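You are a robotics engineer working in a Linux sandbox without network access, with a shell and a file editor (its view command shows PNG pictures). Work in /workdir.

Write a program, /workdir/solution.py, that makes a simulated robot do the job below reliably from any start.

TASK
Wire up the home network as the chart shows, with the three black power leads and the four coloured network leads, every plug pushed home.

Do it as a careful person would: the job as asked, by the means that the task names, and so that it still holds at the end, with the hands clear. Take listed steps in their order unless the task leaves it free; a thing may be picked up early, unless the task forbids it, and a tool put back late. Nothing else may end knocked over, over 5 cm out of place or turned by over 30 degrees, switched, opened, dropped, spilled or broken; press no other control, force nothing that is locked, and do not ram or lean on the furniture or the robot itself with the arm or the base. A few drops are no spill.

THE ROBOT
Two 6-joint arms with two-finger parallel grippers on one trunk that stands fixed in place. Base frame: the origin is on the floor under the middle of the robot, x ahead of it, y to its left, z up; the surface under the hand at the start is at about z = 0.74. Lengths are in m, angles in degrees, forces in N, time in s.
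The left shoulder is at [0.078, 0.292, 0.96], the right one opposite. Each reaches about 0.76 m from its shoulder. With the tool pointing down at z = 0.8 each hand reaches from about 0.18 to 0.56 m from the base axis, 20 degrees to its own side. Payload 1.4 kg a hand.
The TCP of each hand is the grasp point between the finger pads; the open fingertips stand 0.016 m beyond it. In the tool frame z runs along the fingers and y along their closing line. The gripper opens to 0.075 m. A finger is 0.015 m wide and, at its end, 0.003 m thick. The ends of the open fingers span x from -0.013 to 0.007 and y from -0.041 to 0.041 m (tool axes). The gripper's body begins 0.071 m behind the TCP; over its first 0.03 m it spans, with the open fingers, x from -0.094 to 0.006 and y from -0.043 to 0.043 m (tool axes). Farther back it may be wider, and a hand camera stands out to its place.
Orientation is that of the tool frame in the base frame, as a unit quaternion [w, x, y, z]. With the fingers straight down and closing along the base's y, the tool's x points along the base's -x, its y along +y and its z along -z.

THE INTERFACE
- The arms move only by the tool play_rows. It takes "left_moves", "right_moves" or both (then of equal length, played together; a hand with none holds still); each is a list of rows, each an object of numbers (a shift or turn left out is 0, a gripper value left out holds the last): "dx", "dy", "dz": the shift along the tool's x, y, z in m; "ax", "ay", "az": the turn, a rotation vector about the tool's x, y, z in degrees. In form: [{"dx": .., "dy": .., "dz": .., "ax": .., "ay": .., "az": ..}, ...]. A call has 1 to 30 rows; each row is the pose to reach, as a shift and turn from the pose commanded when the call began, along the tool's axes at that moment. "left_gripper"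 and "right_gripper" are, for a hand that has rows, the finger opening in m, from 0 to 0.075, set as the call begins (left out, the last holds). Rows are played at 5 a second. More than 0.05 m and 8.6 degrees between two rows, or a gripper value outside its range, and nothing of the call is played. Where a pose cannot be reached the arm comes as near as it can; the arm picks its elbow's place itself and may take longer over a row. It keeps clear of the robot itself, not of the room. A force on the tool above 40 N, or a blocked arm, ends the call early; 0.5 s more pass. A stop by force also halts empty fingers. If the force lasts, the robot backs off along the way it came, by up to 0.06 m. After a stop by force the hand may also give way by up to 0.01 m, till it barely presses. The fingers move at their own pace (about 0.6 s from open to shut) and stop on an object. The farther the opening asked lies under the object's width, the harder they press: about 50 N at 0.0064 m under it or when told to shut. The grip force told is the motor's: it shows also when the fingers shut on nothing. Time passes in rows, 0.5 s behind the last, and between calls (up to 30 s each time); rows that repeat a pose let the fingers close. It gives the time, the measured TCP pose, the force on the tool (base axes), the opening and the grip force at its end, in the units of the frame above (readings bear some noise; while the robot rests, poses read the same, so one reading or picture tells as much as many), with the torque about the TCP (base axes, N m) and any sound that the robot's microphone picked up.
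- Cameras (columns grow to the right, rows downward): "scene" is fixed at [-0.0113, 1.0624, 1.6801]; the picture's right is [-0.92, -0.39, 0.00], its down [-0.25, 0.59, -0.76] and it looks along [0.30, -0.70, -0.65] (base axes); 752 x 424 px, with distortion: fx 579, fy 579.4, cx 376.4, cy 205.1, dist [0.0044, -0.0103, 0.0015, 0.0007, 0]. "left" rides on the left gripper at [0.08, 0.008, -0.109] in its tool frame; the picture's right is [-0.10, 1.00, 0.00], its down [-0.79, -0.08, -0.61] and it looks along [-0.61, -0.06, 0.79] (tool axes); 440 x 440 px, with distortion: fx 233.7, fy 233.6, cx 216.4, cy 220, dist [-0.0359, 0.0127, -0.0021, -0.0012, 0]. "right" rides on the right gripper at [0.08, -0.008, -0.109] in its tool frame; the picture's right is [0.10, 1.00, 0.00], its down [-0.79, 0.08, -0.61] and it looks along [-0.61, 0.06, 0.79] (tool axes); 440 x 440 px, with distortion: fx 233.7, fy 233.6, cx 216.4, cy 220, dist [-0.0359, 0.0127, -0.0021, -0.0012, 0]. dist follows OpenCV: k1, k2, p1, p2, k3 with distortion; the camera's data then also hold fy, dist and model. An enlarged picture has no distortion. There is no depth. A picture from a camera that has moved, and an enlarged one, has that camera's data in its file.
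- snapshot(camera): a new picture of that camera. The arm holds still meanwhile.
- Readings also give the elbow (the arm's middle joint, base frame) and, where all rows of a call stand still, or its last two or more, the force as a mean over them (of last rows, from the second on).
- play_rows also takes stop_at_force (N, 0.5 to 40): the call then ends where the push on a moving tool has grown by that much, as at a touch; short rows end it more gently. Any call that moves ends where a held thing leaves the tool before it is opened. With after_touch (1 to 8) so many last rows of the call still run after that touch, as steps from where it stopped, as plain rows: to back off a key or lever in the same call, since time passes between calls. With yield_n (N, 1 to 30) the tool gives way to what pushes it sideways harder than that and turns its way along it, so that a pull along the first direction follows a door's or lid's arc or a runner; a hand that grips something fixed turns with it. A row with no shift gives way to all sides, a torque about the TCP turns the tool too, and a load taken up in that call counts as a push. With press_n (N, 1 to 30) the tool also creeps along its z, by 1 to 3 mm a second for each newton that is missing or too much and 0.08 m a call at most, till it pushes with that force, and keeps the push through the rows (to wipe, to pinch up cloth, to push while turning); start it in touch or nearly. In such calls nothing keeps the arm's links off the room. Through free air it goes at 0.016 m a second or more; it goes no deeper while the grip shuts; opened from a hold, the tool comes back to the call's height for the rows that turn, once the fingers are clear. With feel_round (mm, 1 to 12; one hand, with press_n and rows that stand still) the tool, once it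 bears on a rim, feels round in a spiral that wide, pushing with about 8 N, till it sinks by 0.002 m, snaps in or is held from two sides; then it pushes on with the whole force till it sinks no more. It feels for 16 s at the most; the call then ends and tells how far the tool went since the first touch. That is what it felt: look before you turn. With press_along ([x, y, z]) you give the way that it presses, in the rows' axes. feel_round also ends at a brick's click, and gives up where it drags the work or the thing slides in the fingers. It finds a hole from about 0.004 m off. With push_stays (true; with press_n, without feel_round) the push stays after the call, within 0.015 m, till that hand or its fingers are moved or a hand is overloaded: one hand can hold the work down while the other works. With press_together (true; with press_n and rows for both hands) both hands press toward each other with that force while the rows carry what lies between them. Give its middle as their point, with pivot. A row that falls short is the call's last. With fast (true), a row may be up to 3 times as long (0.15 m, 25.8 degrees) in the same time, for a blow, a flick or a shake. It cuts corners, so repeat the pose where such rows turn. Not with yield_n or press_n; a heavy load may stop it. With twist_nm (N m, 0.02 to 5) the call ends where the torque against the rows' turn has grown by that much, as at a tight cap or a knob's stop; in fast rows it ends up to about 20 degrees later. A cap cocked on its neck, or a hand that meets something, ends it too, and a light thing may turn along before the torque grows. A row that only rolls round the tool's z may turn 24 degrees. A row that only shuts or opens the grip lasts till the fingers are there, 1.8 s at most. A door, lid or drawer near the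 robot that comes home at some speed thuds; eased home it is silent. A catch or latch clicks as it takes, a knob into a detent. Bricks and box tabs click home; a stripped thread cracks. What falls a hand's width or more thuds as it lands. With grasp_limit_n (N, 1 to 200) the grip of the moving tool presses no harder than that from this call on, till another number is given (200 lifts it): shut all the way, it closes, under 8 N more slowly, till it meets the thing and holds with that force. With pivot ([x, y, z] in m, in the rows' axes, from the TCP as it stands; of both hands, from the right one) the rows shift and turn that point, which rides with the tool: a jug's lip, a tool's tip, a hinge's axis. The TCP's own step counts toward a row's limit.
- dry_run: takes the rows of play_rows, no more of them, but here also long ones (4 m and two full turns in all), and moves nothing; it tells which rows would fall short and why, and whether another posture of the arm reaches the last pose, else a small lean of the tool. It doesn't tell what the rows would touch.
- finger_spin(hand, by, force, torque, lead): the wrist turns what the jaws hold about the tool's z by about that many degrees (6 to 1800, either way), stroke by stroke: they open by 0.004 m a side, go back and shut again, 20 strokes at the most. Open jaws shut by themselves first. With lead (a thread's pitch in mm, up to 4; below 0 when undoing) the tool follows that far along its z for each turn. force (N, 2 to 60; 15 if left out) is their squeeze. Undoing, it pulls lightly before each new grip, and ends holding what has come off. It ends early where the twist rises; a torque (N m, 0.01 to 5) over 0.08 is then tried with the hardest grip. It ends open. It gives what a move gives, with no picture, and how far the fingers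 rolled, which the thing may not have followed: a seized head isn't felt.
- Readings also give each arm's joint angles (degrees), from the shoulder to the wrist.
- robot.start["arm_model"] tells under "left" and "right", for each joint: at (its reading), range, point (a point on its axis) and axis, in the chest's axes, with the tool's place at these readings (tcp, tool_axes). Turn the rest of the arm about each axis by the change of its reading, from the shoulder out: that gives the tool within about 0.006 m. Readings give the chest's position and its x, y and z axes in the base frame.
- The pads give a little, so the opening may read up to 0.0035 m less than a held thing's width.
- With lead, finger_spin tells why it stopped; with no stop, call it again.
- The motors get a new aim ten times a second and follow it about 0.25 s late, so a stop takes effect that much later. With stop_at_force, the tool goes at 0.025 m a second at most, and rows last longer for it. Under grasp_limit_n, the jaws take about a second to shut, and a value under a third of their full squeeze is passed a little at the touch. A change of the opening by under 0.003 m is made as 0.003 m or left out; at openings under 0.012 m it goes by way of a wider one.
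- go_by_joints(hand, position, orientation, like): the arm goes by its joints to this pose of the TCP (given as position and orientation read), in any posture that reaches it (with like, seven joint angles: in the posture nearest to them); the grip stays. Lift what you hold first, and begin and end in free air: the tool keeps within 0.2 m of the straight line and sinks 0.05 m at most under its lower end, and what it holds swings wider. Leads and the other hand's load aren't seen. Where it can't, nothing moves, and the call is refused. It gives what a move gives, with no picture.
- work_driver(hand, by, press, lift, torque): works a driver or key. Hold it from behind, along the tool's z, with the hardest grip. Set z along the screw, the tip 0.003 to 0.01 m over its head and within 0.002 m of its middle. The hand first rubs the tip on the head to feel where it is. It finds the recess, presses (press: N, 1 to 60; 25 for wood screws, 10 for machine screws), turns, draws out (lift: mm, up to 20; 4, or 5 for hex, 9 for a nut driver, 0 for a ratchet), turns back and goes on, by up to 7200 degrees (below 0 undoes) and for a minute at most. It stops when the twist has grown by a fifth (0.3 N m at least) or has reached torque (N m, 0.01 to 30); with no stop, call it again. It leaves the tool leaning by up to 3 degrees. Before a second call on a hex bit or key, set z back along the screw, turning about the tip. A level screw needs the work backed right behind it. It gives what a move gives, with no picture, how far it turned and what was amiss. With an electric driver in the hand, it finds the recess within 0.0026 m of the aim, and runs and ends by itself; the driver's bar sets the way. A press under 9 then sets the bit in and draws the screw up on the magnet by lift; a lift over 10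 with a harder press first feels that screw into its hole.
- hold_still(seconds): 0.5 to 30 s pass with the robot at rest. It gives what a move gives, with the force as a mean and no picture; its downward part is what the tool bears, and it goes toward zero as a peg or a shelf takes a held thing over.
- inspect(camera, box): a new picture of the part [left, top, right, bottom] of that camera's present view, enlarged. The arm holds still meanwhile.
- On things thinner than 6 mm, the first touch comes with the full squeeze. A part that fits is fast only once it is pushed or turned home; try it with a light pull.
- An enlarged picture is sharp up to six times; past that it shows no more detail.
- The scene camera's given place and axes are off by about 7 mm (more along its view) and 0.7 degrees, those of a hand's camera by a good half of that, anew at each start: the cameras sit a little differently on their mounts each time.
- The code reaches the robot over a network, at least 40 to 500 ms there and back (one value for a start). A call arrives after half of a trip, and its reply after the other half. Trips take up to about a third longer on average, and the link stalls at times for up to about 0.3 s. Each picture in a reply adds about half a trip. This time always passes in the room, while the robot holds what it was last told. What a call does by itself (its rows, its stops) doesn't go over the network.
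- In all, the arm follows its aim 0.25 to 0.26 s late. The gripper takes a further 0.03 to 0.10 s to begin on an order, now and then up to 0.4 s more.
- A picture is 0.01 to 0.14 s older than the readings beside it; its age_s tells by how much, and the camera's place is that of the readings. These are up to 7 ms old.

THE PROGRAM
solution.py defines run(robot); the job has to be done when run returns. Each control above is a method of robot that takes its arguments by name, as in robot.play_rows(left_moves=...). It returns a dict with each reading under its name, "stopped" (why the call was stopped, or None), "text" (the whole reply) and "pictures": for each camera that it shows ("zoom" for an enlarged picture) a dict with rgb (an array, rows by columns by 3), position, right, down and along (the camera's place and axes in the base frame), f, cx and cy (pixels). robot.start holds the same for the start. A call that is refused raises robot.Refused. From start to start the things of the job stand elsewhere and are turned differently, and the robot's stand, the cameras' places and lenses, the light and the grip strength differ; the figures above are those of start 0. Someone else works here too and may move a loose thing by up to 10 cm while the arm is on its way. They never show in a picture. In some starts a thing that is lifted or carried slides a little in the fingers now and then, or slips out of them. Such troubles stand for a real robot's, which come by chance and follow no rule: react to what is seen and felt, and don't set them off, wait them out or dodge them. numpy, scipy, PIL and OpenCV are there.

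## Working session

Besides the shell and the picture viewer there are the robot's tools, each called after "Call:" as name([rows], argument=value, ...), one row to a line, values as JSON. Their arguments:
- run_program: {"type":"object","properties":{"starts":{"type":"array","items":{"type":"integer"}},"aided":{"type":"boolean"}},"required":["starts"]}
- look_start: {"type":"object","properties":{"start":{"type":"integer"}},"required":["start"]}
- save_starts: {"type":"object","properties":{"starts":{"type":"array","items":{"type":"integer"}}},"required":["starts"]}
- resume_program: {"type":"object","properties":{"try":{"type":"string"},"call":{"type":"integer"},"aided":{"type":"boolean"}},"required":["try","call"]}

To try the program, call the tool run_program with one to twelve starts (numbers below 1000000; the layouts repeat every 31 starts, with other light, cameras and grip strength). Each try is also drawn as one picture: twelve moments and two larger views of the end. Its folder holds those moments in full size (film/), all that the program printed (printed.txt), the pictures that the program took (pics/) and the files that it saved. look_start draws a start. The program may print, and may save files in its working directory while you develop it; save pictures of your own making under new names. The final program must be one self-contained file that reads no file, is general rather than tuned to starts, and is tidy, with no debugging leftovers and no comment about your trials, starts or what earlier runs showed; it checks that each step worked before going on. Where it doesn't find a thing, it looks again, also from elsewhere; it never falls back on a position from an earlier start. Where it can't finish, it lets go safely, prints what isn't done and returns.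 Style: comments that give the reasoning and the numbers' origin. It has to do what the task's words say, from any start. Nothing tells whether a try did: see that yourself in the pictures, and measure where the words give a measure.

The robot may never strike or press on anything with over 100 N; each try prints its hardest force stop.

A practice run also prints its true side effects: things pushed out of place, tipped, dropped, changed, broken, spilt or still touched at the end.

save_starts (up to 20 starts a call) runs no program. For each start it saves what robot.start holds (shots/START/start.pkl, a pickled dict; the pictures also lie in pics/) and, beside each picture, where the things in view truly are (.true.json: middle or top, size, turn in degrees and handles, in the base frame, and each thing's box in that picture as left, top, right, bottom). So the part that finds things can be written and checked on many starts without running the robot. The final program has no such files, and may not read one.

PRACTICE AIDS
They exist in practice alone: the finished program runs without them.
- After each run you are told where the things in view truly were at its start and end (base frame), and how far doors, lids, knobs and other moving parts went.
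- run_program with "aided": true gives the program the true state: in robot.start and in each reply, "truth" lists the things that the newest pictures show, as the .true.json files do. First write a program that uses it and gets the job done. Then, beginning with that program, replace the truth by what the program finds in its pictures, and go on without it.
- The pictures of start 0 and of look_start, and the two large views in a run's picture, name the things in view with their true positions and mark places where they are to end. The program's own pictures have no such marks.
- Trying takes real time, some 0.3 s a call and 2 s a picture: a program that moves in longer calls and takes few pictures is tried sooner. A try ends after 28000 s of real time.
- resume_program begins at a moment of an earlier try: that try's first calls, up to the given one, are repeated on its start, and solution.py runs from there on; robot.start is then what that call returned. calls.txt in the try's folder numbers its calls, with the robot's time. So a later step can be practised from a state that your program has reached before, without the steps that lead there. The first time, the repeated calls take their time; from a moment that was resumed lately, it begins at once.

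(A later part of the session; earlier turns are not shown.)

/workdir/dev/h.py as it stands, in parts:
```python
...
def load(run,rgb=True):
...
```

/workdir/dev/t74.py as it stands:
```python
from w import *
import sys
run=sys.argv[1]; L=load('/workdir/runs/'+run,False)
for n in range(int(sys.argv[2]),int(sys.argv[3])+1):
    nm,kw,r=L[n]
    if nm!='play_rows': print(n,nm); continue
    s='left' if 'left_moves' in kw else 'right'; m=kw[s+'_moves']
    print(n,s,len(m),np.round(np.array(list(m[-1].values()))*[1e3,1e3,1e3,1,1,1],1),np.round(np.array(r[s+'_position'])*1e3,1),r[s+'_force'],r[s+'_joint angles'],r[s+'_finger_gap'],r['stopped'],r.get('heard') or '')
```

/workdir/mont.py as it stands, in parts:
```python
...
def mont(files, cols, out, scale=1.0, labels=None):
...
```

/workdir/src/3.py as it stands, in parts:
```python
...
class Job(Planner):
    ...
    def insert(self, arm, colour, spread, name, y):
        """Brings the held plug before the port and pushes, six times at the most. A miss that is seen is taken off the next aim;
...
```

```bash
cd /workdir/dev; cat > t75.py <<'E'
from w import *
import sys
sys.path.insert(0,'/workdir'); from mont import mont
run=sys.argv[1]; L=load('/workdir/runs/'+run,False); ims=[];ls=[]
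for n in map(int,sys.argv[2].split(',')):
    while not L[n][2].get('pictures') or L[n][0]=='play_rows': n+=1
    for c,p in L[n][2]['pictures'].items():
        im=cv2.imread(f"/workdir/runs/{run}/pics/{p['file']}")[::-1,::-1]; ims.append(cv2.resize((255*(im/255)**0.7).astype(np.uint8),(520,520))); ls.append(n)
mont(ims,3,'/workdir/tmp/a.png',1,ls)
E
python t74.py 049_start133 660 671 | cut -c1-150; rm -f ../tmp/a.png; python t75.py 049_start133 664,668,669; grep "^#15[0-3]" ../runs/049_start133/notes.txt | cut -c1-200 | tail -6
```

```text
660 right 4 [-47.6  12.5 -54.5   0.   -0.   -0. ] [ 435.9 -304.6  837.6] [0.2, -0.8, -2.2] [6.7, 16.2, 0.0, 124.1, 14.8, 118.4, 53.4] 0.013 None 
661 right 10 [ 19.3  -5.2  -6.3 -15.8  28.1 -53.7] [ 422.4 -293.7  831.8] [-3.1, 0.2, 0.2] [2.0, 28.5, 0.0, 102.8, 40.1, 91.7, -1.5] 0.013 None 
662 inspect
663 right 7 [-67.1  -1.2  36.4   1.  -28.8  -0. ] [ 493.1 -291.1  805. ] [-2.7, -0.4, 0.4] [2.1, 26.8, 0.0, 120.2, -4.2, 91.9, -2.3] 0.013 None 
664 snapshot
665 inspect
666 right 2 [-13.9   0.    9.2   0.1  -0.4  -0.1] [ 509.5 -290.4  806.5] [-1.6, 0.4, 0.4] [2.2, 29.2, 0.0, 116.0, -2.7, 91.9, -2.4] 0.013 None 
667 snapshot
668 inspect
669 right 2 [-1.8  0.1  1.8  0.1 -0.1  0. ] [ 511.9 -289.8  806.4] [-1.5, 0.1, 0.2] [2.2, 29.7, 0.0, 115.2, -2.3, 91.9, -2.4] 0.013 None 
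670 right 2 [-0.6 -0.3  0.8  0.  -0.1 -0. ] [ 513.  -290.4  805.8] [-1.3, -0.2, 0.5] [2.1, 29.9, 0.0, 114.8, -2.1, 91.9, -2.4] 0.013 None 
671 right 3 [-7.  -0.3  4.9  0.1 -0.3  0.1] [ 520.1 -289.5  805.1] [-2.9, -0.6, 1.1] [2.3, 31.1, 0.0, 113.2, -2.1, 92.0, -2.4] 0.0127 None 
#1501 grasp 0 0.028 0.0 0.0
#1509 shut 0.0127 [0.6 0.1 0.3] [-0.7  0.8  2.5]
#1512   plug [-118.9 -272.2   70.3][ -1.4 -29.9  -0.8] hand [-0.7 -0.3 -0.6][-0.8  1.   0.1] 0.92
#1529 push failed 28 [-10.2, -0.5, -0.9] [[-2.4, -0.8, 1.0]] [5.2, -3.0, 3.5] [-28.    0.2   5.6]
#1530 REGRIP
#1537 push HOME 16 [0.5, 0.0, 1.8] [] [2.9, -0.6, 2.2] [-13.2   0.   -3.3]
```

View /workdir/tmp/a.png

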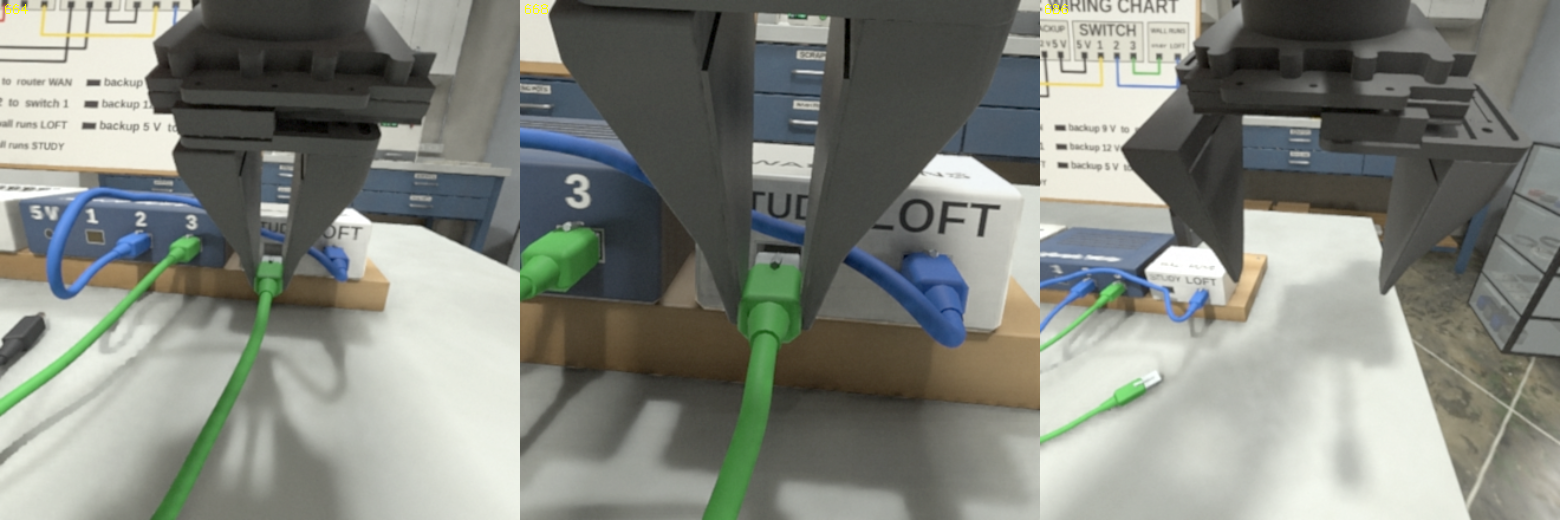

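```bash
cd /workdir/dev; grep -h "push HOME" ../runs/0{37,38,39,49}_*/notes.txt | awk '{print $4}' | sort -n | uniq -c; grep -h "push failed" ../runs/0{37,38,39,49}_*/notes.txt | awk '{print $4}' | sort -n | uniq -c;  grep "^#8[5-9]" ../runs/049_start192/notes.txt | cut -c1-200; python t74.py 049_start192 872 884 | cut -c1-170; grep -h "port .*V " ../runs/0{37,39,49}_*/notes.txt | sed 's/.*\[ *//' | awk '{printf "%.0f\n", $1*2}' | sort -n | uniq -c | awk '{printf "%s:%s ", $2/2, $1}'; rm -f ../tmp/a.png; python t75.py 049_start192 1055,1058,1067; ls ../runs/049_start192 | grep ck_ | tail -2; tail -1 ../runs/049_start192/calls.txt
```

```text
      4 12
     71 16
    350 20
     98 24
      8 28
      1 32
     12 8
      5 16
      1 28
#86   plug [-40.  297.7   7.2][14.   3.3 89.6] hand [  8.   -1.7 -72.8][14.5 27.3 83.5] 1.0
#89   plug [-59.5 348.6   8.7][ 38.2 -12.2  89.8] hand [  7.3   7.7 -75.1][37.7  7.4 74.5] 0.96
#89 FLIP red []
#89 FLIP best_flip 0.19 left [-188.  264.   64.] [-240.  363.   23.]
#851   plug [-96.5 200.7   6.5][-34.9   0.4   0.7] hand [  8.6  -4.1 -80.3][-36.8  20.1  15.5] 0.83
#851 PLAN black modem 9V left 0.44 (-97,201,7|-35,0) other (-99,228,17|7,3)
#854   plug [-96.1 200.    6.5][-34.8  -0.3  -0.5] hand [  0.   -1.2 -85.8][-0.3  0.4 -0.6] 0.69
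#857   plug [-96.  200.1   6.5][-34.8  -0.4  -0.7] hand [ -3.7  -2.8 -37.2][-0.2 -0.5 -1. ] 0.63
#857 grasp 0 0.022 0.012 0.216
#865 shut 0.0108 [ 1.  -0.1  0.5] [-0.9 -0.2  2.8]
#868   plug [-118.1  269.3   71.3][ -1.  -28.3   0.1] hand [-3.1  0.2 -0.1][0.2 2.1 0.1] 0.67
#881 push HOME 20 [-7.4, -1.1, -0.8] [[-3.1, 0.8, 0.0]] [6.1, 0.9, 2.1] [-15.8   0.3  -3.2]
#892 find black [(0.79)] 0.32
#892 PLAN black backup 9V None inf (-58,271,53|172,35) other (0,273,45|0,-0)
#892 shift 0.64 left [-91. 239.  43.] 0.26 [-142.  177.   18.]
872 left 2 [-18.9  -1.   13.2   0.3  -0.8   0.7] [520.4 252.  806.1] [-2.3, 0.1, 0.2] [6.6, 31.7, 0.0, 111.6, -0.2, 93.5, 6.4] 0.0108 None 
873 snapshot
874 inspect
875 left 2 [ 0.1 -0.1  1.   0.1  0.4  0. ] [520.8 251.8 804.7] [-2.6, 0.1, 0.3] [6.5, 32.1, 0.0, 111.1, 0.3, 93.1, 6.3] 0.0108 None 
876 left 3 [-7.3  0.2  4.9 -0.1  0.1 -0. ] [526.5 250.8 804.3] [-4.4, 0.6, 1.3] [6.6, 33.5, 0.0, 108.3, 2.7, 93.3, 6.3] 0.0108 None 
877 left 3 [-14.3  -0.5   1.3   0.   -3.   -0.2] [527.9 250.7 805.1] [-4.4, -0.1, -0.9] [6.6, 33.5, 0.0, 108.2, 2.4, 93.4, 6.3] 0.0108 None 
878 left 3 [-16.   -0.5   2.8   0.   -3.   -0.2] [530.6 252.7 805.1] [-10.8, 0.4, 3.1] [6.3, 33.9, 0.0, 107.5, 2.6, 93.4, 6.2] 0.0108 None 
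879 left 3 [-15.5  -0.5   2.5   0.   -3.   -0.2] [532.2 252.4 806.4] [-10.6, 1.4, -2.4] [6.4, 34.0, 0.0, 107.1, 2.9, 93.5, 6.1] 0.0108 None 
880 left 3 [-15.5  -0.4   2.7   0.   -3.   -0.2] [534.3 253.  806.6] [-15.3, 0.4, -0.6] [6.3, 34.3, 0.0, 106.3, 3.4, 93.5, 6.0] 0.0108 None 
881 left 3 [-15.3  -0.5   2.8   0.   -3.   -0.3] [539.5 252.7 807.2] [-15.8, 0.3, -3.2] [6.3, 34.9, 0.0, 105.5, 2.9, 93.7, 6.0] 0.0108 None snap
882 left 4 [ 70.    3.  -19.1  -0.2  14.9   1.1] [535.4 251.2 804.4] [3.1, -0.4, 1.3] [6.5, 34.6, 0.0, 106.7, 2.2, 93.3, 6.1] 0.0108 None 
883 left 3 [0. 0. 0. 0. 0. 0.] [534.9 251.6 804.1] [0.9, -0.7, 0.4] [6.4, 34.6, 0.0, 106.7, 2.3, 93.3, 6.1] 0.0236 None 
884 left 4 [-11.   -1.1 -66.8   0.    0.   -0. ] [507.  250.6 864.5] [3.8, -0.3, -0.6] [7.0, 22.5, 0.0, 109.5, 11.7, 93.5, 6.2] 0.0236 None 
-2:1 -1.5:2 -0.5:4 0:7 0:17 0.5:123 1:38 1.5:1 2:6 2.5:7 3:7 3.5:1 5:1 6.5:1 ck_0964.pkl
ck_1011.pkl
1093 1686.8 s play_rows
```

View /workdir/tmp/a.png

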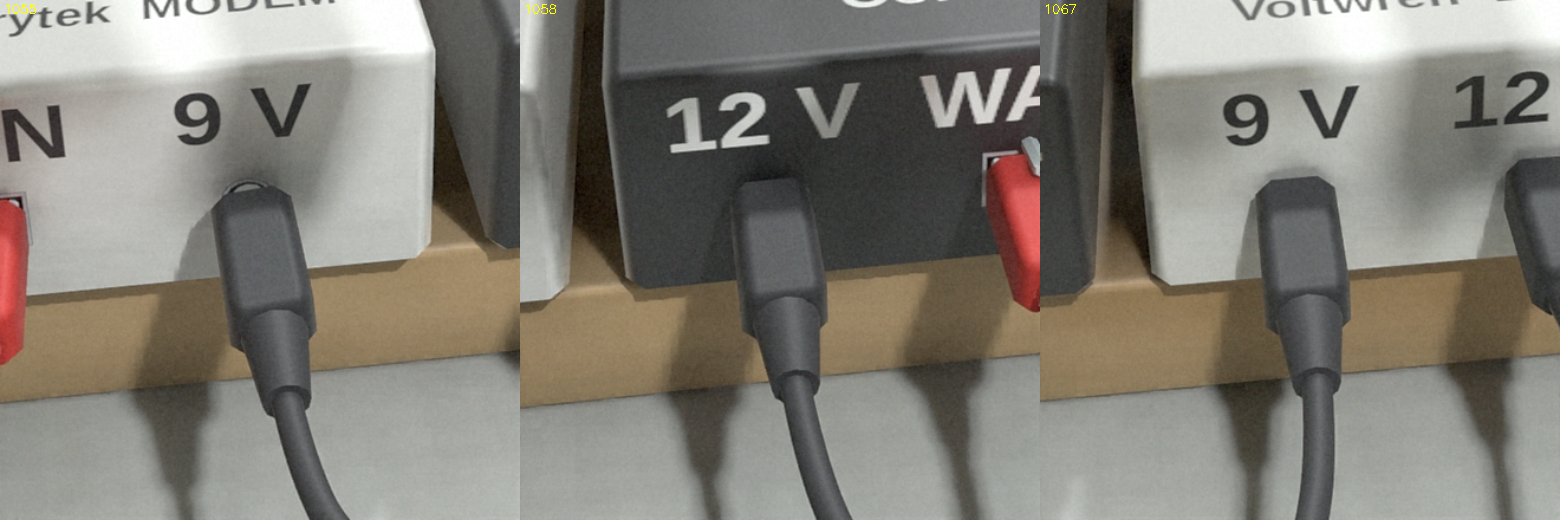

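```bash
cd /workdir; cat solution.py; wc -l src/*.py; ls runs 2>/dev/null | tail -5; ls
```

```text
import sys; sys.path.insert(0,"/workdir/dev"); from w import run
   607 src/1.py
   578 src/2.py
   978 src/3.py
  2163 total
049_start173
049_start181
049_start192
049_start212
049_start57
__pycache__
bak030
bak040src
bak_final_040.py
build.py
dev
final.py
mont.py
old
pics
runs
shots
solution.py
src
start0
tmp
```

```bash
cd /workdir; grep -n "PUSH\|REGRIP\|def push\|def check_ports\|def " src/3.py | head -150
```

```text
4:def plug_spots(plug):
10:def cable_spots(course, anchored):
17:def rack_spots(filled):
25:def near(spots, point, radius):
32:    def __init__(self, colour, plugs, ports, course):
35:    def spots(self, end=0):
40:    def side(self, end):
46:    def middle(self):
49:    def span(self):
54:def arc(left, right):
62:def depth_in(course, points):
68:def free_yaw(x, beside):
73:def in_mouth(plug):
78:def lying(plug):
86:def graspable(plug, colour):
95:def squared(held):
101:def intrusion(tool, gap, spots):
109:def above_table(tool):
115:def hold(lean, back):
126:def pinch(lean, reverse):
135:    def __init__(self, frame, holding, gap, slide=0.0, price=0.0):
140:    def cost(self, hard, soft):
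151:def plug_grasps(plug):
171:    def __init__(self, robot):
178:    def filled(self):
181:    def in_base(self, position, lean=0.0):
184:    def park(self, arm):
193:    def use(self, arm):
200:    def calibrate(self, arm):
221:    def begin(self):
234:    def forget(self, low, high):
240:    def forget_all(self):
244:    def place_camera(self, targets):
254:    def survey(self):
265:    def misses(self, plug):
268:    def retrace(self, lead):
275:    def find(self):
313:    def covers(self, upper, colour, spots):
322:    def sight(self, arm, colour, plug, spread, reach, rolls):
334:    def look_down(self, lead, end):
364:    def check_ports(self, popped):
396:    def __init__(self, lead, cost=np.inf, arm=None, grasp=None, path=None, place=None, end=None, port=None):
404:    def __init__(self, robot):
413:    def obstacles(self, lead, end, first, last):
418:    def penalty(self, grasp):
422:    def tried(self, plug):
426:    def carriers(self, grasp, port, arms=None):
436:    def best_grasp(self, lead, end, port, arms=None):
446:    def crowding(self, plug, hard, soft):
452:    def free_places(self, lead, end, port, beside=0):
470:    def halfway_places(self, lead, end, port):
480:    def pinches(self, lead, end, indices, ideal):
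497:    def best_shift(self, lead, end, places):
533:    def best_flip(self, lead):
564:    def best_drag(self, lead):
577:    def queue(self):
588:    def clearings(queue):
610:    def first_end(self, link, lead):
627:    def plan_plug(self, lead, end, port):
651:    def plan(self):
693:PUSH = [(1, 12), (3, 16), (5, 20), (6, 24), (7, 28), (8, 32)]
699:    def take(self, arm, grasp):
711:    def let_go(self, arm):
718:    def carry_cable(self, move):
728:    def pick(self, move):
767:    def measure(self, arm, colour, spread, y):
784:    def port_pictures(arm, colour, port):
791:    def tip_miss(self, arm, colour, port):
803:    def push(self, arm, colour, aim, port, again=False):
808:        def at(x):
814:        for x, force in PUSH if again else [(5 - nose, 0), (-0.4 * nose, 4), (-1, 8)] + PUSH:
836:        self.note("REGRIP")  #DEV
846:    def insert(self, arm, colour, spread, name, y):
878:    def put_down(self, move):
889:    def plug_in(self, move):
903:    def disturb(self, lead, y):
911:    def step(self):
931:    def undone(self):
934:    def work(self):
958:    def finish(self):
971:def run(robot):
```

```bash
cd /workdir; sed -n 355,402p src/3.py; sed -n 684,978p src/3.py
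```

```text
        roll = find_latch(picture, level, lead.colour) if keyed else None
        if roll is not None:
            fitted, _, share = fit_plug(picture, rolled(level, roll), lead.colour, spread, 2 * MM)
            lead.plugs[end] = arm.camera() @ fitted
            self.note("  latch", round(np.degrees(roll)), round(np.degrees(plug_angles(lead.plugs[end])[2])), round(share, 2))  #DEV
        elif share > 0.6:
            lead.plugs[end] = unrolled(plug)
        return not keyed or roll is not None and share > 0.6

    def check_ports(self, popped):
        """Looks whether the plugs are still home. One counts as loose if its port's outline shows better than its own, or if it
        plainly stands 3 mm out; if one was heard to pop out, the farthest out counts as loose in any case."""
        looks = []
        for name in sorted(self.filled(), key=lambda name: PORTS[name] * -self.out.sign):
            lead, port = next(lead for lead in self.leads if name in lead.ports), port_pose(name)
            arm = self.place_camera([tool_pose([-0.05, PORTS[name], 0.14], 0, lean) for lean in (25, 35)])
            if arm is None:
                continue
            picture, T = arm.zoom(apply(port, PLUG_MIDDLE), 0.04), arm.rack_in_camera()
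            fits = [fit_plug(picture, T @ rolled(port, roll), lead.colour, doubt(3, 1, 1, 4, 0.7, 0.5), 6 * MM)
                    for roll in ((0, np.pi / 4) if lead.colour == "black" else (0,))]
            fitted, _, share = max(fits, key=lambda fit: fit[2])
            empty = align([picture], port_edges(name), T, firmness(0.001, 1.8 * MM), apply(T, port[:3, 3]), [5, 3])[2]
            plug = shifted(port, -0.05) if empty > share + 0.2 else arm.camera() @ fitted
            self.show("plug", arm, picture, lead.colour, fitted, share)  #DEV
            self.note("port", name, np.round((inverse(T @ port) @ fitted)[:3, 3] / MM, 1), round(share, 2), "empty", round(empty, 2))  #DEV
            looks.append((plug[0, 3], share, lead, lead.ports.index(name), plug))
        for rank, (x, share, lead, end, plug) in enumerate(sorted(looks, key=lambda look: look[0])):
            if x < -0.03 or x < -3 * MM and share > 0.6 or popped and rank == 0:
                self.note("LOOSE", lead.ports[end])  #DEV
                lead.plugs[end], lead.ports[end] = plug, None
                self.forget_all()


# ---------------------------------------------------------------------------------------------------------------------------------
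# Choosing what to do next

class Move:
    """One thing to do with a lead: an arm takes a grasp, and then either carries the cable along a path (which lays a plug at
    place) or puts the plug at that end into a port. Without an arm it can't be done."""

    def __init__(self, lead, cost=np.inf, arm=None, grasp=None, path=None, place=None, end=None, port=None):
        self.lead, self.cost, self.arm, self.grasp = lead, cost, arm, grasp
        self.path, self.place, self.end, self.port = path, place, end, port


class Planner(Scene):
    """Weighs the moves that offer, and remembers what has been tried so that it doesn't go round in circles."""
        return self.plan_plug(lead, *self.first_end(link, lead))


# ---------------------------------------------------------------------------------------------------------------------------------
# Doing it

STEPS, SETBACKS = 80, 12  # the job is 14 steps and a dozen for laying leads aside; it is given up after so many, or so many in vain
# A push in stages, as the plug's aim beyond home (mm) and the force. The aim runs ahead because the readings do under load.
# A network plug snaps home at about 16 N, a power plug at about 20 N.
PUSH = [(1, 12), (3, 16), (5, 20), (6, 24), (7, 28), (8, 32)]


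class Job(Planner):
    """Carries the moves out, and checks each."""

    def take(self, arm, grasp):
        """Comes down on a grasp and shuts the fingers. The last 3 mm go straight down: fingertips that slide on the table jam."""
        entry, over = shifted(grasp.entry, z=3 * MM), shifted(grasp.tool, z=3 * MM)
        arm.go(shifted(entry, z=0.027), grip=grasp.gap)
        arm.go(shifted(entry, z=0.011), gently=True)
        arm.settle(shifted(entry, z=0.011), (3, 1.5, 3), 3)
        arm.go(entry, over, step=0.008, gently=True)
        arm.settle(over, (1.5, 1.2, 3), 3)
        arm.settle(grasp.tool, (3, 2.5, 0.7), 5)
        arm.shut()
        self.note("shut", arm.gap, np.round(arm.miss(grasp.tool)[3:] / MM, 1), arm.force)  #DEV

    def let_go(self, arm):
        """Opens the fingers a little and takes them up; near the rack also back, to clear the plug's neighbours."""
        arm.grip(max(arm.gap, 0.024))
        here = arm.tool()
        back = 0.03 * (here[0, 3] > -0.06)
        arm.go(shifted(here, -back / 6, 0, 0.03), shifted(here, -back, 0, max(0.06, TRAVEL_Z - here[2, 3])))

    def carry_cable(self, move):
        arm, grasp = self.use(move.arm), move.grasp
        arm.travel(shifted(grasp.tool, z=0.05), grip=grasp.gap)
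        arm.see_rack([arm.snapshot()], self.filled())
        self.take(arm, grasp)
        if not 0.5 * MM < arm.gap < 5.5 * MM:  # the cables are 3.7 and 4.6 mm thick
            raise Trouble("the fingers didn't shut on the cable")
        arm.set_down(move.path)
        self.note("laid", arm.gap)  #DEV

    def pick(self, move):
        """Sights a plug twice on the way down, since it may have been moved, takes it and lifts it clear of the rack.
        Notes its pose in the tool's frame as the arm's held, and gives the covariance of that."""
        arm, grasp, lead, end = self.use(move.arm), move.grasp, move.lead, move.end
        black, (plug, spread) = lead.colour == "black", lying(lead.plugs[end])
        arm.travel(shifted(grasp.tool, z=0.09), grip=0.04)
        for height in (0.09, 0.035):
            if height < 0.09:
                arm.go(shifted(grasp.tool, z=height), grip=grasp.gap)
            arm.see_rack([arm.snapshot()], self.filled())
            spread = spread + doubt(2, 0.5, 0.5, 0.6, 0.6, 0.4)
            plug, spread, _, _ = self.sight(arm, lead.colour, plug, spread, height / 12, [0, -23, 23, 45] if black else [0])
            lead.plugs[end] = plug
            grasp = self.best_grasp(lead, end, move.port, [arm]).grasp
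            if grasp is None:
                raise Trouble("no grasp fits the plug as it lies")
        self.note("grasp", 0, grasp.gap, grasp.slide, grasp.price)  #DEV
        self.take(arm, grasp)
        if arm.gap < 6 * MM:
            self.ghosts.append(plug)
        # The bodies are 12 and 14 mm wide, and the pads sink in by 1.2 mm. A power plug on an edge may be held across its corners.
        by_corners = black and abs(np.sin(2 * plug_angles(plug)[2])) > 0.4 and 12 * MM < arm.gap < 15.8 * MM
        if not by_corners and abs(arm.gap - (10.8 if black else 12.8) * MM) > 1.2 * MM:
            raise Trouble("the fingers didn't shut on the plug's sides")
        # The pads centre the plug and turn it square to them.
        held = inverse(arm.tool()) @ plug
        axis = unit(held[:3, 0] * [1, 0, 1])
        held = squared(pose(np.c_[axis, axis, axis], apply(held, PLUG_MIDDLE) * [1, 0, 1] - PLUG_MIDDLE[0] * axis))
        arm.held = rolled(held, np.pi / 4 * by_corners)
        if in_mouth(plug):
            arm.go(shifted(arm.tool(), -0.025), step=0.005)
            arm.sounds.clear()
        lead.plugs[end] = shifted(plug, -0.025)
        # Up to 0.08, and towards 0.06 before the rack: away from the devices, or a little away from the robot's trunk.
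        x, _, z = (arm.tool() @ held)[:3, 3]
        ahead = min(-0.06 - x, 0.01)
        arm.go(shifted(arm.tool(), max(ahead, -0.01), 0, 0.03), shifted(arm.tool(), ahead, 0, 0.08 - z))
        return doubt(1 + 9 * by_corners, 4, 1, 2.5, 0.5, 1)

    def measure(self, arm, colour, spread, y):
        """Finds anew how the plug sits in the fingers, and gives the new covariance.
        Nose down it stands out against the table; the rack is as dark as a black plug."""
        for x, z, pitch in ((-0.13, 0.075, -0.55), (-0.1, 0.08, -0.5), (-0.16, 0.09, -0.35), (-0.06, 0.055, 0)):
            target = plug_pose(np.array([x, y, z]), 0, pitch) @ inverse(squared(arm.held))
            if arm.reaches(target):
                arm.go(target)
                picture = arm.zoom(apply(arm.tool() @ arm.held, PLUG_MIDDLE), 0.04)
                self.show("held", picture, inverse(arm.mount()) @ arm.held, colour, spread, arm.mount())  #DEV
                fitted, narrowed, share = fit_held_plug(picture, inverse(arm.mount()) @ arm.held, colour, spread)
                self.show("plug", arm, picture, colour, fitted, share)  #DEV
                if share > 0.65:
                    arm.held = arm.mount() @ fitted
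                    return narrowed
        raise Trouble(f"the {colour} plug doesn't sit in the fingers as it should")

    @staticmethod
    def port_pictures(arm, colour, port):
        """A wide and an enlarged picture of the rack round a port, without the held plug, whose outline would pass for the port's."""
        pictures = [arm.snapshot(), arm.zoom(port[:3, 3], 0.075)]
        for picture in pictures:
            picture.hide([apply(inverse(arm.mount()) @ arm.held, part) for part in plug_parts(colour)], 1.5 * MM)
        return pictures

    def tip_miss(self, arm, colour, port):
        """How far the plug's tip stands to the left of and above the port's middle. This goes by pictures of the rack alone:
        under load the arm bends in ways that its readings don't show."""
        pictures, T = self.port_pictures(arm, colour, port), arm.rack_in_camera()
        edges, about = rack_edges(self.filled()) + device_ends(arm.camera()[:3, 3]), apply(T, port[:3, 3])
        guesses = [fit_rack(pictures[0], edges, T)[0], T, T @ pose(position=[0.004, 0, 0])]
        fits = [align(pictures, edges, T, firmness(0.02, 0.003), about, (4, 3, 2.5, 2, 1.5), guess) for guess in guesses]
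        fitted, _, share, _ = max(fits, key=lambda fit: fit[1])
        self.note("  seen share", round(share, 2))  #DEV
        tool = inverse(arm.mount() @ fitted) if share > 0.5 else arm.tool()
        return (apply(tool @ arm.held, [nose_length(colour), 0, 0]) - port[:3, 3])[1:]

    def push(self, arm, colour, aim, port, again=False):
        """Pushes the plug in with a growing force, and tells whether it was heard to snap home; else it is drawn out again.
        If it stood on the port's rim, also gives its tip's miss. again means that the plug is nearly in already."""
        held, nose = squared(arm.held), nose_length(colour) / MM

        def at(x):
            return shifted(aim, x * MM) @ inverse(held)

        arm.sounds = [sound for sound in arm.sounds if "snap" not in sound]
        command, miss = arm.reading_for(arm.tool()), None
        trail = []  #DEV
        for x, force in PUSH if again else [(5 - nose, 0), (-0.4 * nose, 4), (-1, 8)] + PUSH:
            pushing = arm.loaded(at(x), held[:3, 3], force)
            arm.play([inverse(command) @ pushing] * 3)
            command, depth = pushing, (arm.tool() @ held)[0, 3]
            trail.append(np.round(((arm.tool() @ held)[:3, 3] - port[:3, 3]) / MM, 1).tolist())  #DEV
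            if arm.heard("snap") or norm(arm.force) > 28:
                break
            # A plug that lags behind stands on the rim, or is only slow to slide in; it isn't pushed hard before that is clear.
            if force == 8 and depth < -3.5 * MM:
                miss = self.tip_miss(arm, colour, port)
                self.note("  tip", np.round(miss / MM, 1))  #DEV
            if force >= 16 and depth < -1.5 * MM or miss is not None and norm(miss) > 2.5 * MM:
                break
        home = arm.heard("snap")
        self.note("push", "HOME" if home else "failed", force, trail[0], trail[2:3], trail[-1], arm.force)  #DEV
        deep = not home and not again and depth > 4 * MM
        # The push is eased off bit by bit, or the wrist would spring back and pull the plug out.
        ease = ((2, 0.6), (2, 0.3), (2, 0), (2, 0)) if home or deep else ((-2, 0.6), (-6, 0.3), (-12, 0), (-20, 0))
        arm.play([inverse(command) @ arm.loaded(at(x), held[:3, 3], share * force) for x, share in ease])
        if not deep:
            return home, miss
        # The plug went in but not home, so the fingers have met the device. The port holds it while they take it farther back.
        self.note("REGRIP")  #DEV
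        arm.grip(arm.gap + 8 * MM)
        arm.go(at(-7))
        arm.settle(at(-7), (1.5, 1.5, 1.5), 3)
        arm.shut()
        if arm.gap < 6 * MM:
            raise Trouble(f"the {colour} plug fell out of the port")
        arm.held = inverse(arm.tool()) @ shifted(aim, -2 * MM) @ inverse(held) @ arm.held
        return self.push(arm, colour, aim, port, again=True)

    def insert(self, arm, colour, spread, name, y):
        """Brings the held plug before the port and pushes, six times at the most. A miss that is seen is taken off the next aim;
        after one that isn't, and every other time, the plug is measured anew in the fingers, at y."""
        port, nose, offset, miss = port_pose(name), nose_length(colour), np.zeros(2), None
        for attempt in range(6):
            aim, afresh = shifted(port, 0, *offset), miss is None or attempt % 2 == 0
            if afresh:
                if attempt:
                    arm.go(*(shifted(aim, x) @ inverse(squared(arm.held)) for x in (-0.03, -0.055)))
                spread = self.measure(arm, colour, spread, y)
            # A plug that has slid or tipped is taken anew if the fingers wouldn't clear the device (intrusion keeps 3 mm from it),
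            # or if the tool would have to lean by more than 48 degrees, where the wrist pushes unevenly.
            home = aim @ inverse(squared(arm.held))
            if intrusion(shifted(home, -2 * MM), arm.gap, rack_spots([])).any() or home[0, 2] > np.sin(np.radians(48)):
                raise Trouble(f"the {colour} plug has slid in the fingers")
            if not arm.reaches(shifted(home, 0.008)):
                break
            if afresh:
                # From 0.036 away the port itself still shows between the fingers.
                arm.go(shifted(home, -0.065, 0, 0.03), shifted(home, -0.05, 0, 0.005), shifted(home, -0.036))
                arm.see_rack(self.port_pictures(arm, colour, port), self.filled())
            arm.go(shifted(home, -nose - 0.007))
            arm.see_rack(self.port_pictures(arm, colour, port), self.filled())
            arm.settle(shifted(home, -nose - 0.003), (1.2, 0.6, 0.6), 8)
            snapped, miss = self.push(arm, colour, aim, port)
            if snapped:
                return
            if miss is not None:
                offset = np.clip(offset - 0.8 * miss, -3 * MM, 3 * MM)
        self.refusals[arm.side, name] += 1
        raise Trouble(f"the {colour} plug won't go into {name}")

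    def put_down(self, move):
        """Lays a held plug where it can be taken again; it is let go with its lowest corner 3 mm over the table."""
        arm, corners = move.arm, np.vstack(plug_parts(move.lead.colour))
        back = shifted(arm.tool(), min(0, -0.07 - arm.tool()[0, 3]))
        for _, plug in self.free_places(move.lead, move.end, move.port):
            down = shifted(plug @ HOLD, z=3 * MM - min(0, apply(plug @ HOLD @ arm.held, corners)[:, 2].min()))
            path = [back, shifted(back, z=max(0, 0.08 - back[2, 3])), shifted(down, z=0.06), shifted(down, z=0.025), down]
            if arm.reaches(*path):
                arm.set_down(path)
                return

    def plug_in(self, move):
        lead, end, port = move.lead, move.end, move.port
        spread = self.pick(move)
        try:
            # The plug is measured where its cable is slack: within 0.15 of a partner that is home.
            anchor = lead.plugs[1 - end][1, 3] if any(lead.ports) else PORTS[port]
            self.insert(move.arm, lead.colour, spread, port, np.clip(PORTS[port], anchor - 0.15, anchor + 0.15))
        except Trouble:
            if move.arm.gap > 6 * MM:
                self.put_down(move)
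            raise
        lead.plugs[end], lead.ports[end] = port_pose(port), port
        self.ghosts, self.laid, self.setbacks = [], [], 0

    def disturb(self, lead, y):
        """A lead is about to be taken towards y; the loose ones that it may drag along have to be looked at again, too."""
        low, high = lead.span()
        low, high = min(low, y - 0.06), max(high, y + 0.06)
        others = [other.span() for other in self.leads if not all(other.ports)]
        spans = [(low, high)] + [(a, b) for a, b in others if a < high and b > low]
        self.forget(min(a for a, _ in spans) - 0.02, max(b for _, b in spans) + 0.02)

    def step(self):
        """Looks, from other places too if in doubt, and then makes one move."""
        self.survey()
        if not self.find():
            self.forget_all()
            self.survey()
            self.find()
        move = self.plan()
        self.disturb(move.lead, move.path[-1][1, 3] if move.path else PORTS[move.port])
        try:
            if move.path:
                self.carry_cable(move)
            else:
                self.plug_in(move)
        except Trouble:
            self.failures.append(move.grasp.tool[:3, 3])
            raise
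        finally:
            self.let_go(move.arm)

    def undone(self):
        return [link for link in LINKS if not set(link[1:]) <= set(self.filled())]

    def work(self):
        """Goes on till all plugs are seen to be home, or till nothing has come of many steps."""
        troubled = False
        for _ in range(STEPS):
            try:
                if troubled:
                    self.forget_all()
                    self.park(self.out)
                troubled, popped = False, any(arm.heard("pop") for arm in self.arms)
                if popped or not self.undone():
                    if popped: self.note("POP")  #DEV
                    self.check_ports(popped)
                    for arm in self.arms:
                        arm.sounds.clear()
                if not self.undone() or self.setbacks > SETBACKS:
                    return
                self.setbacks += 1
                self.survey(); self.show("checkpoint")  #DEV
                self.step()
            except Trouble as trouble:
                self.note("TROUBLE", str(trouble)[:90])  #DEV
                print("Looking afresh:", str(trouble).split(";")[0])
                troubled = True

    def finish(self):
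        """Takes the working hand clear, and says how the job stands."""
        try:
            if self.out:
                self.park(self.out)
        except Trouble as trouble:
            print("The hand didn't get to its resting place:", trouble)
        for colour, left, right in self.undone():
            print(f"Not done: the {colour} lead from {left} to {right}.")
        if not self.undone():
            print("All seven leads are plugged in as the chart shows.")


def run(robot):
    job = Job(robot)
    try:
        job.begin()
        job.work()
    except Trouble as trouble:
        print("Giving up:", trouble)
    job.finish()
```

```bash
cd /workdir; cat dev/e22.py; echo ------; cat dev/e23.py; echo -----; cat dev/e21.py; echo ----; cat dev/w.py
```

```text
from e21 import *
def run(robot):
    job=wake(robot,'041_start111',LINKS); job.out=job.arms[0]
    name='backup 12V'; port=port_pose(name)
    arm=job.place_camera([tool_pose([-0.05, PORTS[name], 0.14], 0, 25)])
    grasp=Grasp(port,hold(35,0.025),0.024)
    arm.go(shifted(grasp.tool,-0.01,0,0.05),grip=0.024); arm.see_rack([arm.snapshot()],job.filled())
    job.take(arm,grasp); print('gap',arm.gap,arm.sounds)
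    arm.held=inverse(arm.tool())@port
    held=squared(arm.held); command=arm.reading_for(arm.tool())
    for x,f in PUSH[:5]:
        p=arm.loaded(shifted(port,x*MM)@inverse(held),held[:3,3],f); arm.play([inverse(command)@p]*3); command=p
        print(x,f,arm.force,np.round(((arm.tool()@held)[:3,3]-port[:3,3])/MM,1),arm.sounds)
    arm.play([inverse(command) @ arm.loaded(shifted(port,x*MM)@inverse(held), held[:3, 3], share * 28) for x, share in ((2, 0.6), (2, 0.3), (2, 0), (2, 0))])
    job.let_go(arm); print(arm.sounds)
    job.place_camera([tool_pose([-0.05, PORTS[name], 0.14], 0, 25)]); job.park(arm)
------
from w import *
def steps(robot,run,n,count):
    robot=Logged(robot); job=revive(robot,run,n)
    for k in range(count):
        try: job.step()
        except Trouble as t: job.note('TROUBLE',t); job.forget_all(); job.park(job.out)
        job.survey(); checkpoint(robot,job)
    job.find(); print(''.join(l[:150] for l in open('notes.txt') if 'plug' not in l[:12]))
-----
from w import *
def wake(robot,cal,done):
    robot=Logged(robot); job=revive(robot,cal,47); robot.n=0
    for arm in job.arms:
        arm.read(robot.start)
    job.leads=[Lead(c,(port_pose(a),port_pose(b)),(a,b),arc(a,b)) for c,a,b in done]
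    return job
def run(robot):
    job=wake(robot,'041_start111',LINKS); job.out=job.arms[0]
    job.check_ports(False); checkpoint(job.robot,job)
    print(''.join(l for l in open('notes.txt') if 'port' in l))
----
"""Development wrapper for full.py: notes, pictures, checkpoints."""
import full
from full import *
from h import Logged, checkpoint, restore, load
import pickle, time, glob, os, traceback
LIMIT=3000
np.set_printoptions(suppress=True,linewidth=200,precision=2)
class Light: pass
def lighten(picture,camera):
    p=Picture.__new__(Picture); p.__dict__.update(rgb=picture.rgb,focal=picture.focal,centre=picture.centre,dist=picture.dist,free=picture.free.astype(np.uint8),camera=camera,reported=picture.reported); return p
full.lighten=lighten
def _get(s):
    d={k:v for k,v in s.__dict__.items() if k not in('smooth','log')}; d['free']=d['free'].astype(np.uint8); d['rgb']=cv2.imencode('.png',d['rgb'])[1]; return d
def _set(s,d):
    s.__dict__.update(d); s.rgb=cv2.imdecode(d['rgb'],1); s.free=s.free.astype(np.float32); s.smooth=cv2.GaussianBlur(s.rgb.astype(np.float32)+12,(0,0),0.7); s.log=np.log(s.smooth)
Picture.__getstate__=_get; Picture.__setstate__=_set
import zlib
View.__getstate__=lambda s:zlib.compress(pickle.dumps(s.__dict__),1)
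View.__setstate__=lambda s,d:s.__dict__.update(pickle.loads(zlib.decompress(d)))
def fmt(T): return f"({T[0,3]*1e3:.0f},{T[1,3]*1e3:.0f},{T[2,3]*1e3:.0f}|{np.degrees(plug_angles(T)[0]):.0f},{np.degrees(plug_angles(T)[1]):.0f})"
def fine(T): return f"{np.round(T[:3,3]*1e3,1)}{np.round(np.degrees(plug_angles(T)),1)}"
def ortho(pics,z=0.004,res=1.0):
    X,Y=np.meshgrid(np.arange(40,-340,-res)*MM,np.arange(480,-480,-res)*MM,indexing='ij'); P=np.dstack([X,Y,0*X+z]); out=np.zeros(X.shape+(3,),np.float32); best=np.full(X.shape,1e9)
    for p in pics:
        L=apply(inverse(p.camera),P); px=p.project(L); d=np.linalg.norm(L,axis=2)+10*~(sample(p.free.astype(np.float32),px)>0.99)
        m=d<best; out[m]=sample(p.rgb,px)[m]; best[m]=d[m]
    return (255*(out/255)**0.75).astype(np.uint8)
def px(P): return np.c_[480-np.atleast_2d(P)[:,1]*1e3,40-np.atleast_2d(P)[:,0]*1e3].round().astype(np.int32)
def overview(job):
    im=ortho([v.picture for v in job.views.values()])[...,::-1].copy()
    for l in job.leads:
        for T,port in zip(l.plugs,l.ports):
            u,v=px(apply(T,[[0,0,0],[-0.035,0,0]])); cv2.arrowedLine(im,tuple(v),tuple(u),(255,255,0) if port else (255,255,255),1)
        for q in px(l.course[::2]): im[max(q[1],0):q[1]+1,max(q[0],0):q[0]+1]=(255,0,255) if l.colour=='black' else (255,255,255)
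    return im
def draw(p,edges,T):
    im=(255*(p.rgb/255)**0.7).astype(np.uint8).copy()
    for x,y in edges.seen(p,T)[0]: cv2.circle(im,(int(round(x)),int(round(y))),1,(255,255,255),-1)
    return im
class Dev(Job):
    def __init__(s,robot): s.robot=robot; super().__init__(robot)
    def note(s,*w):
        line=f'#{getattr(s.robot,"n",0)} '+' '.join(fmt(x) if isinstance(x,np.ndarray) and x.shape==(4,4) else str(x).replace('np.float64','').replace('np.float32','') for x in w)
        open('notes.txt','a').write(line+'\n') if s.robot else print(line)
    def show(s,kind,*a):
        if s.robot is None: return
        if kind=='checkpoint' and s.robot.n>LIMIT: raise RuntimeError('too long')
        if kind=='survey': cv2.imwrite(f'top_{s.robot.n:04d}.jpg',overview(s))
        if kind in ('held','lying'): pickle.dump(a,open(f'{kind}_{s.robot.n:04d}.pkl','wb'))
        if kind=='checkpoint': checkpoint(s.robot,s)
        if kind=='plug':
            arm,z,colour,T,share=a
            cv2.imwrite(f'plug_{s.robot.n:04d}.jpg',draw(z,plug_edges(colour,z,T,6),T)[...,::-1])
            s.note('  plug',fine(arm.camera()@T),'hand',fine(HOLD@arm.mount()@T),round(share,2))
def revive(robot,run,n):
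    job=restore(robot,run,n); job.__class__=Dev; return job
def run(robot,resume=None):
    robot=Logged(robot); t0=time.time()
    job=revive(robot,*resume) if resume else Dev(robot)
    try:
        if not resume: job.begin()
        job.work()
    except Exception: job.note(traceback.format_exc())
    job.finish()
    job.note('END',len(job.filled()),round(time.time()-t0),round(time.process_time())); t=open('notes.txt').read(); print('END',len(job.filled()),*[f'{k} {t.count(k)}' for k in ('TROUBLE','ENDWISE','REGRIP','POP','LOOSE','FLIP','CLEAR','laid','failed','Traceback') if k in t])
```

```bash
cd /workdir; ls runs/049_start192 | grep ck_ | tail -3; tail -25 runs/049_start192/notes.txt | cut -c1-220; tail -3 runs/049_start192/calls.txt | cut -c1-200; cat dev/h.py | head -60; grep -n "modem 9V" src/*.py | head
```

```text
ck_0910.pkl
ck_0964.pkl
ck_1011.pkl
#1058   plug [  0.9 212.3  45.1][ 0.3  0.3 -1.7] hand [ 44.1   2.1 -71.5][ 0.6 10.3 -1.9] 0.61
#1058 port router 12V [0.9 0.3 0.1] 0.61 empty 0.34
#1061   plug [  1.  171.8  45. ][-0.2  0.2 -0.4] hand [ 45.   -1.1 -70.9][-0.6 10.5 -0.1] 0.87
#1061 port router WAN [ 1.  -0.2  0. ] 0.87 empty 0.33
#1064   plug [ 1.  90.2 45.1][ 0.2  0.2 -0.8] hand [ 42.6   1.5 -72.1][ 0.4  9.9 -0.8] 0.8
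#1064 port router LAN2 [1.  0.2 0.1] 0.8 empty 0.33
#1067   plug [ 0.5 35.  45. ][-0.3  0.1 -1.1] hand [ 44.6  -2.2 -73.5][-0.5  9.9 -0.6] 0.92
#1067 port backup 9V [ 0.5  0.  -0. ] 0.92 empty 0.27
#1070   plug [ 0.6 -2.9 45. ][-0.3 -0.   0. ] hand [ 45.3   0.5 -71.2][-0.3 10.   0.1] 0.88
#1070 port backup 12V [ 0.6  0.1 -0. ] 0.88 empty 0.35
#1074   plug [  0.9 -40.4  44.9][ 0.7 -0.4 -1.5] hand [ 49.9  -3.8 -72.8][-0.7  9.7 -1.9] 0.77
#1074 port backup 5V [ 0.9  0.6 -0.1] 0.77 empty 0.36
#1077   plug [  3.1 -97.8  45.1][-0.6  0.3  2.6] hand [ 49.    2.5 -70.6][ 0.3 10.4  3. ] 0.58
#1077 port switch 5V [3.1 0.2 0.1] 0.58 empty 0.46
#1080   plug [   1.1 -135.7   45. ][-0.5 -0.1  0.5] hand [ 44.    0.7 -73.1][-0.2  9.8  0.5] 0.68
#1080 port switch 1 [ 1.1  0.3 -0. ] 0.68 empty 0.37
#1083   plug [   0.5 -174.    45.1][1.  0.4 0.1] hand [ 45.5   0.3 -70.8][ 0.9 10.6 -0. ] 0.83
#1083 port switch 2 [0.5 0.  0.1] 0.83 empty 0.42
#1086   plug [   0.6 -211.8   45. ][ 0.3  0.  -0.3] hand [ 43.1  -0.6 -72.9][ 0.3 10.2 -0.4] 0.83
#1086 port switch 3 [0.6 0.2 0. ] 0.83 empty 0.38
#1089   plug [   0.8 -270.8   45. ][0.  0.1 0.3] hand [ 44.3  -0.  -71.9][-0.1 10.1  0.2] 0.85
#1089 port wall STUDY [0.8 0.2 0. ] 0.85 empty 0.5
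#1092   plug [   0.4 -312.4   45.1][-0.4  0.2  0.8] hand [ 42.5   0.2 -74.7][-0.3  9.7  0.9] 0.84
#1092 port wall LOFT [0.4 0.6 0.1] 0.84 empty 0.29
#1093 END 14 2037 318
1091 1683.1 s snapshot
1092 1683.4 s inspect
1093 1686.8 s play_rows
"""Development harness: logs every call, simple absolute moves."""
import numpy as np, time, os, sys, pickle, json, cv2
from scipy.spatial.transform import Rotation as Rot
def q2R(q): return Rot.from_quat([q[1],q[2],q[3],q[0]]).as_matrix()
DOWN=np.diag([-1.,1.,-1.])
def toolR(yaw,pitch=0.,roll=0.):
    return Rot.from_euler('ZXY',[yaw,roll,-pitch],degrees=True).as_matrix()@DOWN
class Logged:
    def __init__(s,robot):
        os.makedirs('pics',exist_ok=True); s._r=robot; s.Refused=robot.Refused; s.start=robot.start; s._f=open('log.pkl','wb'); s._seen=set(os.listdir('pics')) if os.path.isdir('pics') else set(); s.n=0
        s._dump('start',{},robot.start,sorted(s._seen))
    def _dump(s,name,kw,r,files):
        r=dict(r)
        if r.get('pictures'):
            P={}
            for c,p in r['pictures'].items():
                p={k:v for k,v in p.items() if k!='rgb'}
                f=[x for x in files if x.endswith(c+'.png')]
                p['file']=f[-1] if f else None
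                P[c]=p
            r['pictures']=P
        pickle.dump((name,kw,r),s._f); s._f.flush()
    def __getattr__(s,name):
        def call(**kw):
            try: r=getattr(s._r,name)(**kw)
            except s.Refused as e:
                s._dump(name,kw,{'refused':str(e)},[]); raise
            s.n+=1
            now=set(os.listdir('pics')); new=sorted(now-s._seen); s._seen=now
            s._dump(name,kw,r,new); return r
        return call
def load(run,rgb=True):
    L=[]
    with open(f'{run}/log.pkl','rb') as f:
        while True:
            try: L.append(pickle.load(f))
            except EOFError: break
    if rgb:
        for n,kw,r in L:
            for c,p in (r.get('pictures') or {}).items():
                if p['file']: p['rgb']=cv2.imread(f"{run}/pics/{p['file']}")[...,::-1].copy()
    return L
class Arms:
    def __init__(s,robot):
        s.r=robot; st=robot.start; s.last=st
        s.cmd={h:(np.array(st[h+'_position']),q2R(st[h+'_orientation'])) for h in ('left','right')}
    def move(s,h,p,R=None,step=0.03,hold=0,show=True,**kw):
        p0,R0=s.cmd[h]
        if R is None: R=R0
        d=R0.T@(np.array(p)-p0); rv=Rot.from_matrix(R0.T@R).as_rotvec(degrees=True)
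        n=int(max(np.ceil(np.linalg.norm(d)/step),np.ceil(np.linalg.norm(rv)/7),1))
        rows=[dict(zip(('dx','dy','dz','ax','ay','az'),map(float,np.r_[d,rv]*(k+1)/n))) for k in range(n)]
        rows+=[rows[-1]]*hold
        if 'grip' in kw: kw[h+'_gripper']=kw.pop('grip')
        r=s.r.play_rows(**{h+'_moves':rows},**kw); s.last=r
        s.cmd[h]=(np.array(p,float),R)
        if show: s.show(h,r,'move')
        return r
    def show(s,h,r,tag=''):
        p,R=s.cmd[h]
src/1.py:31:         ("black", "modem 9V", "backup 9V"),
src/1.py:302:    ("modem LAN", 313), ("modem 9V", 273),
```

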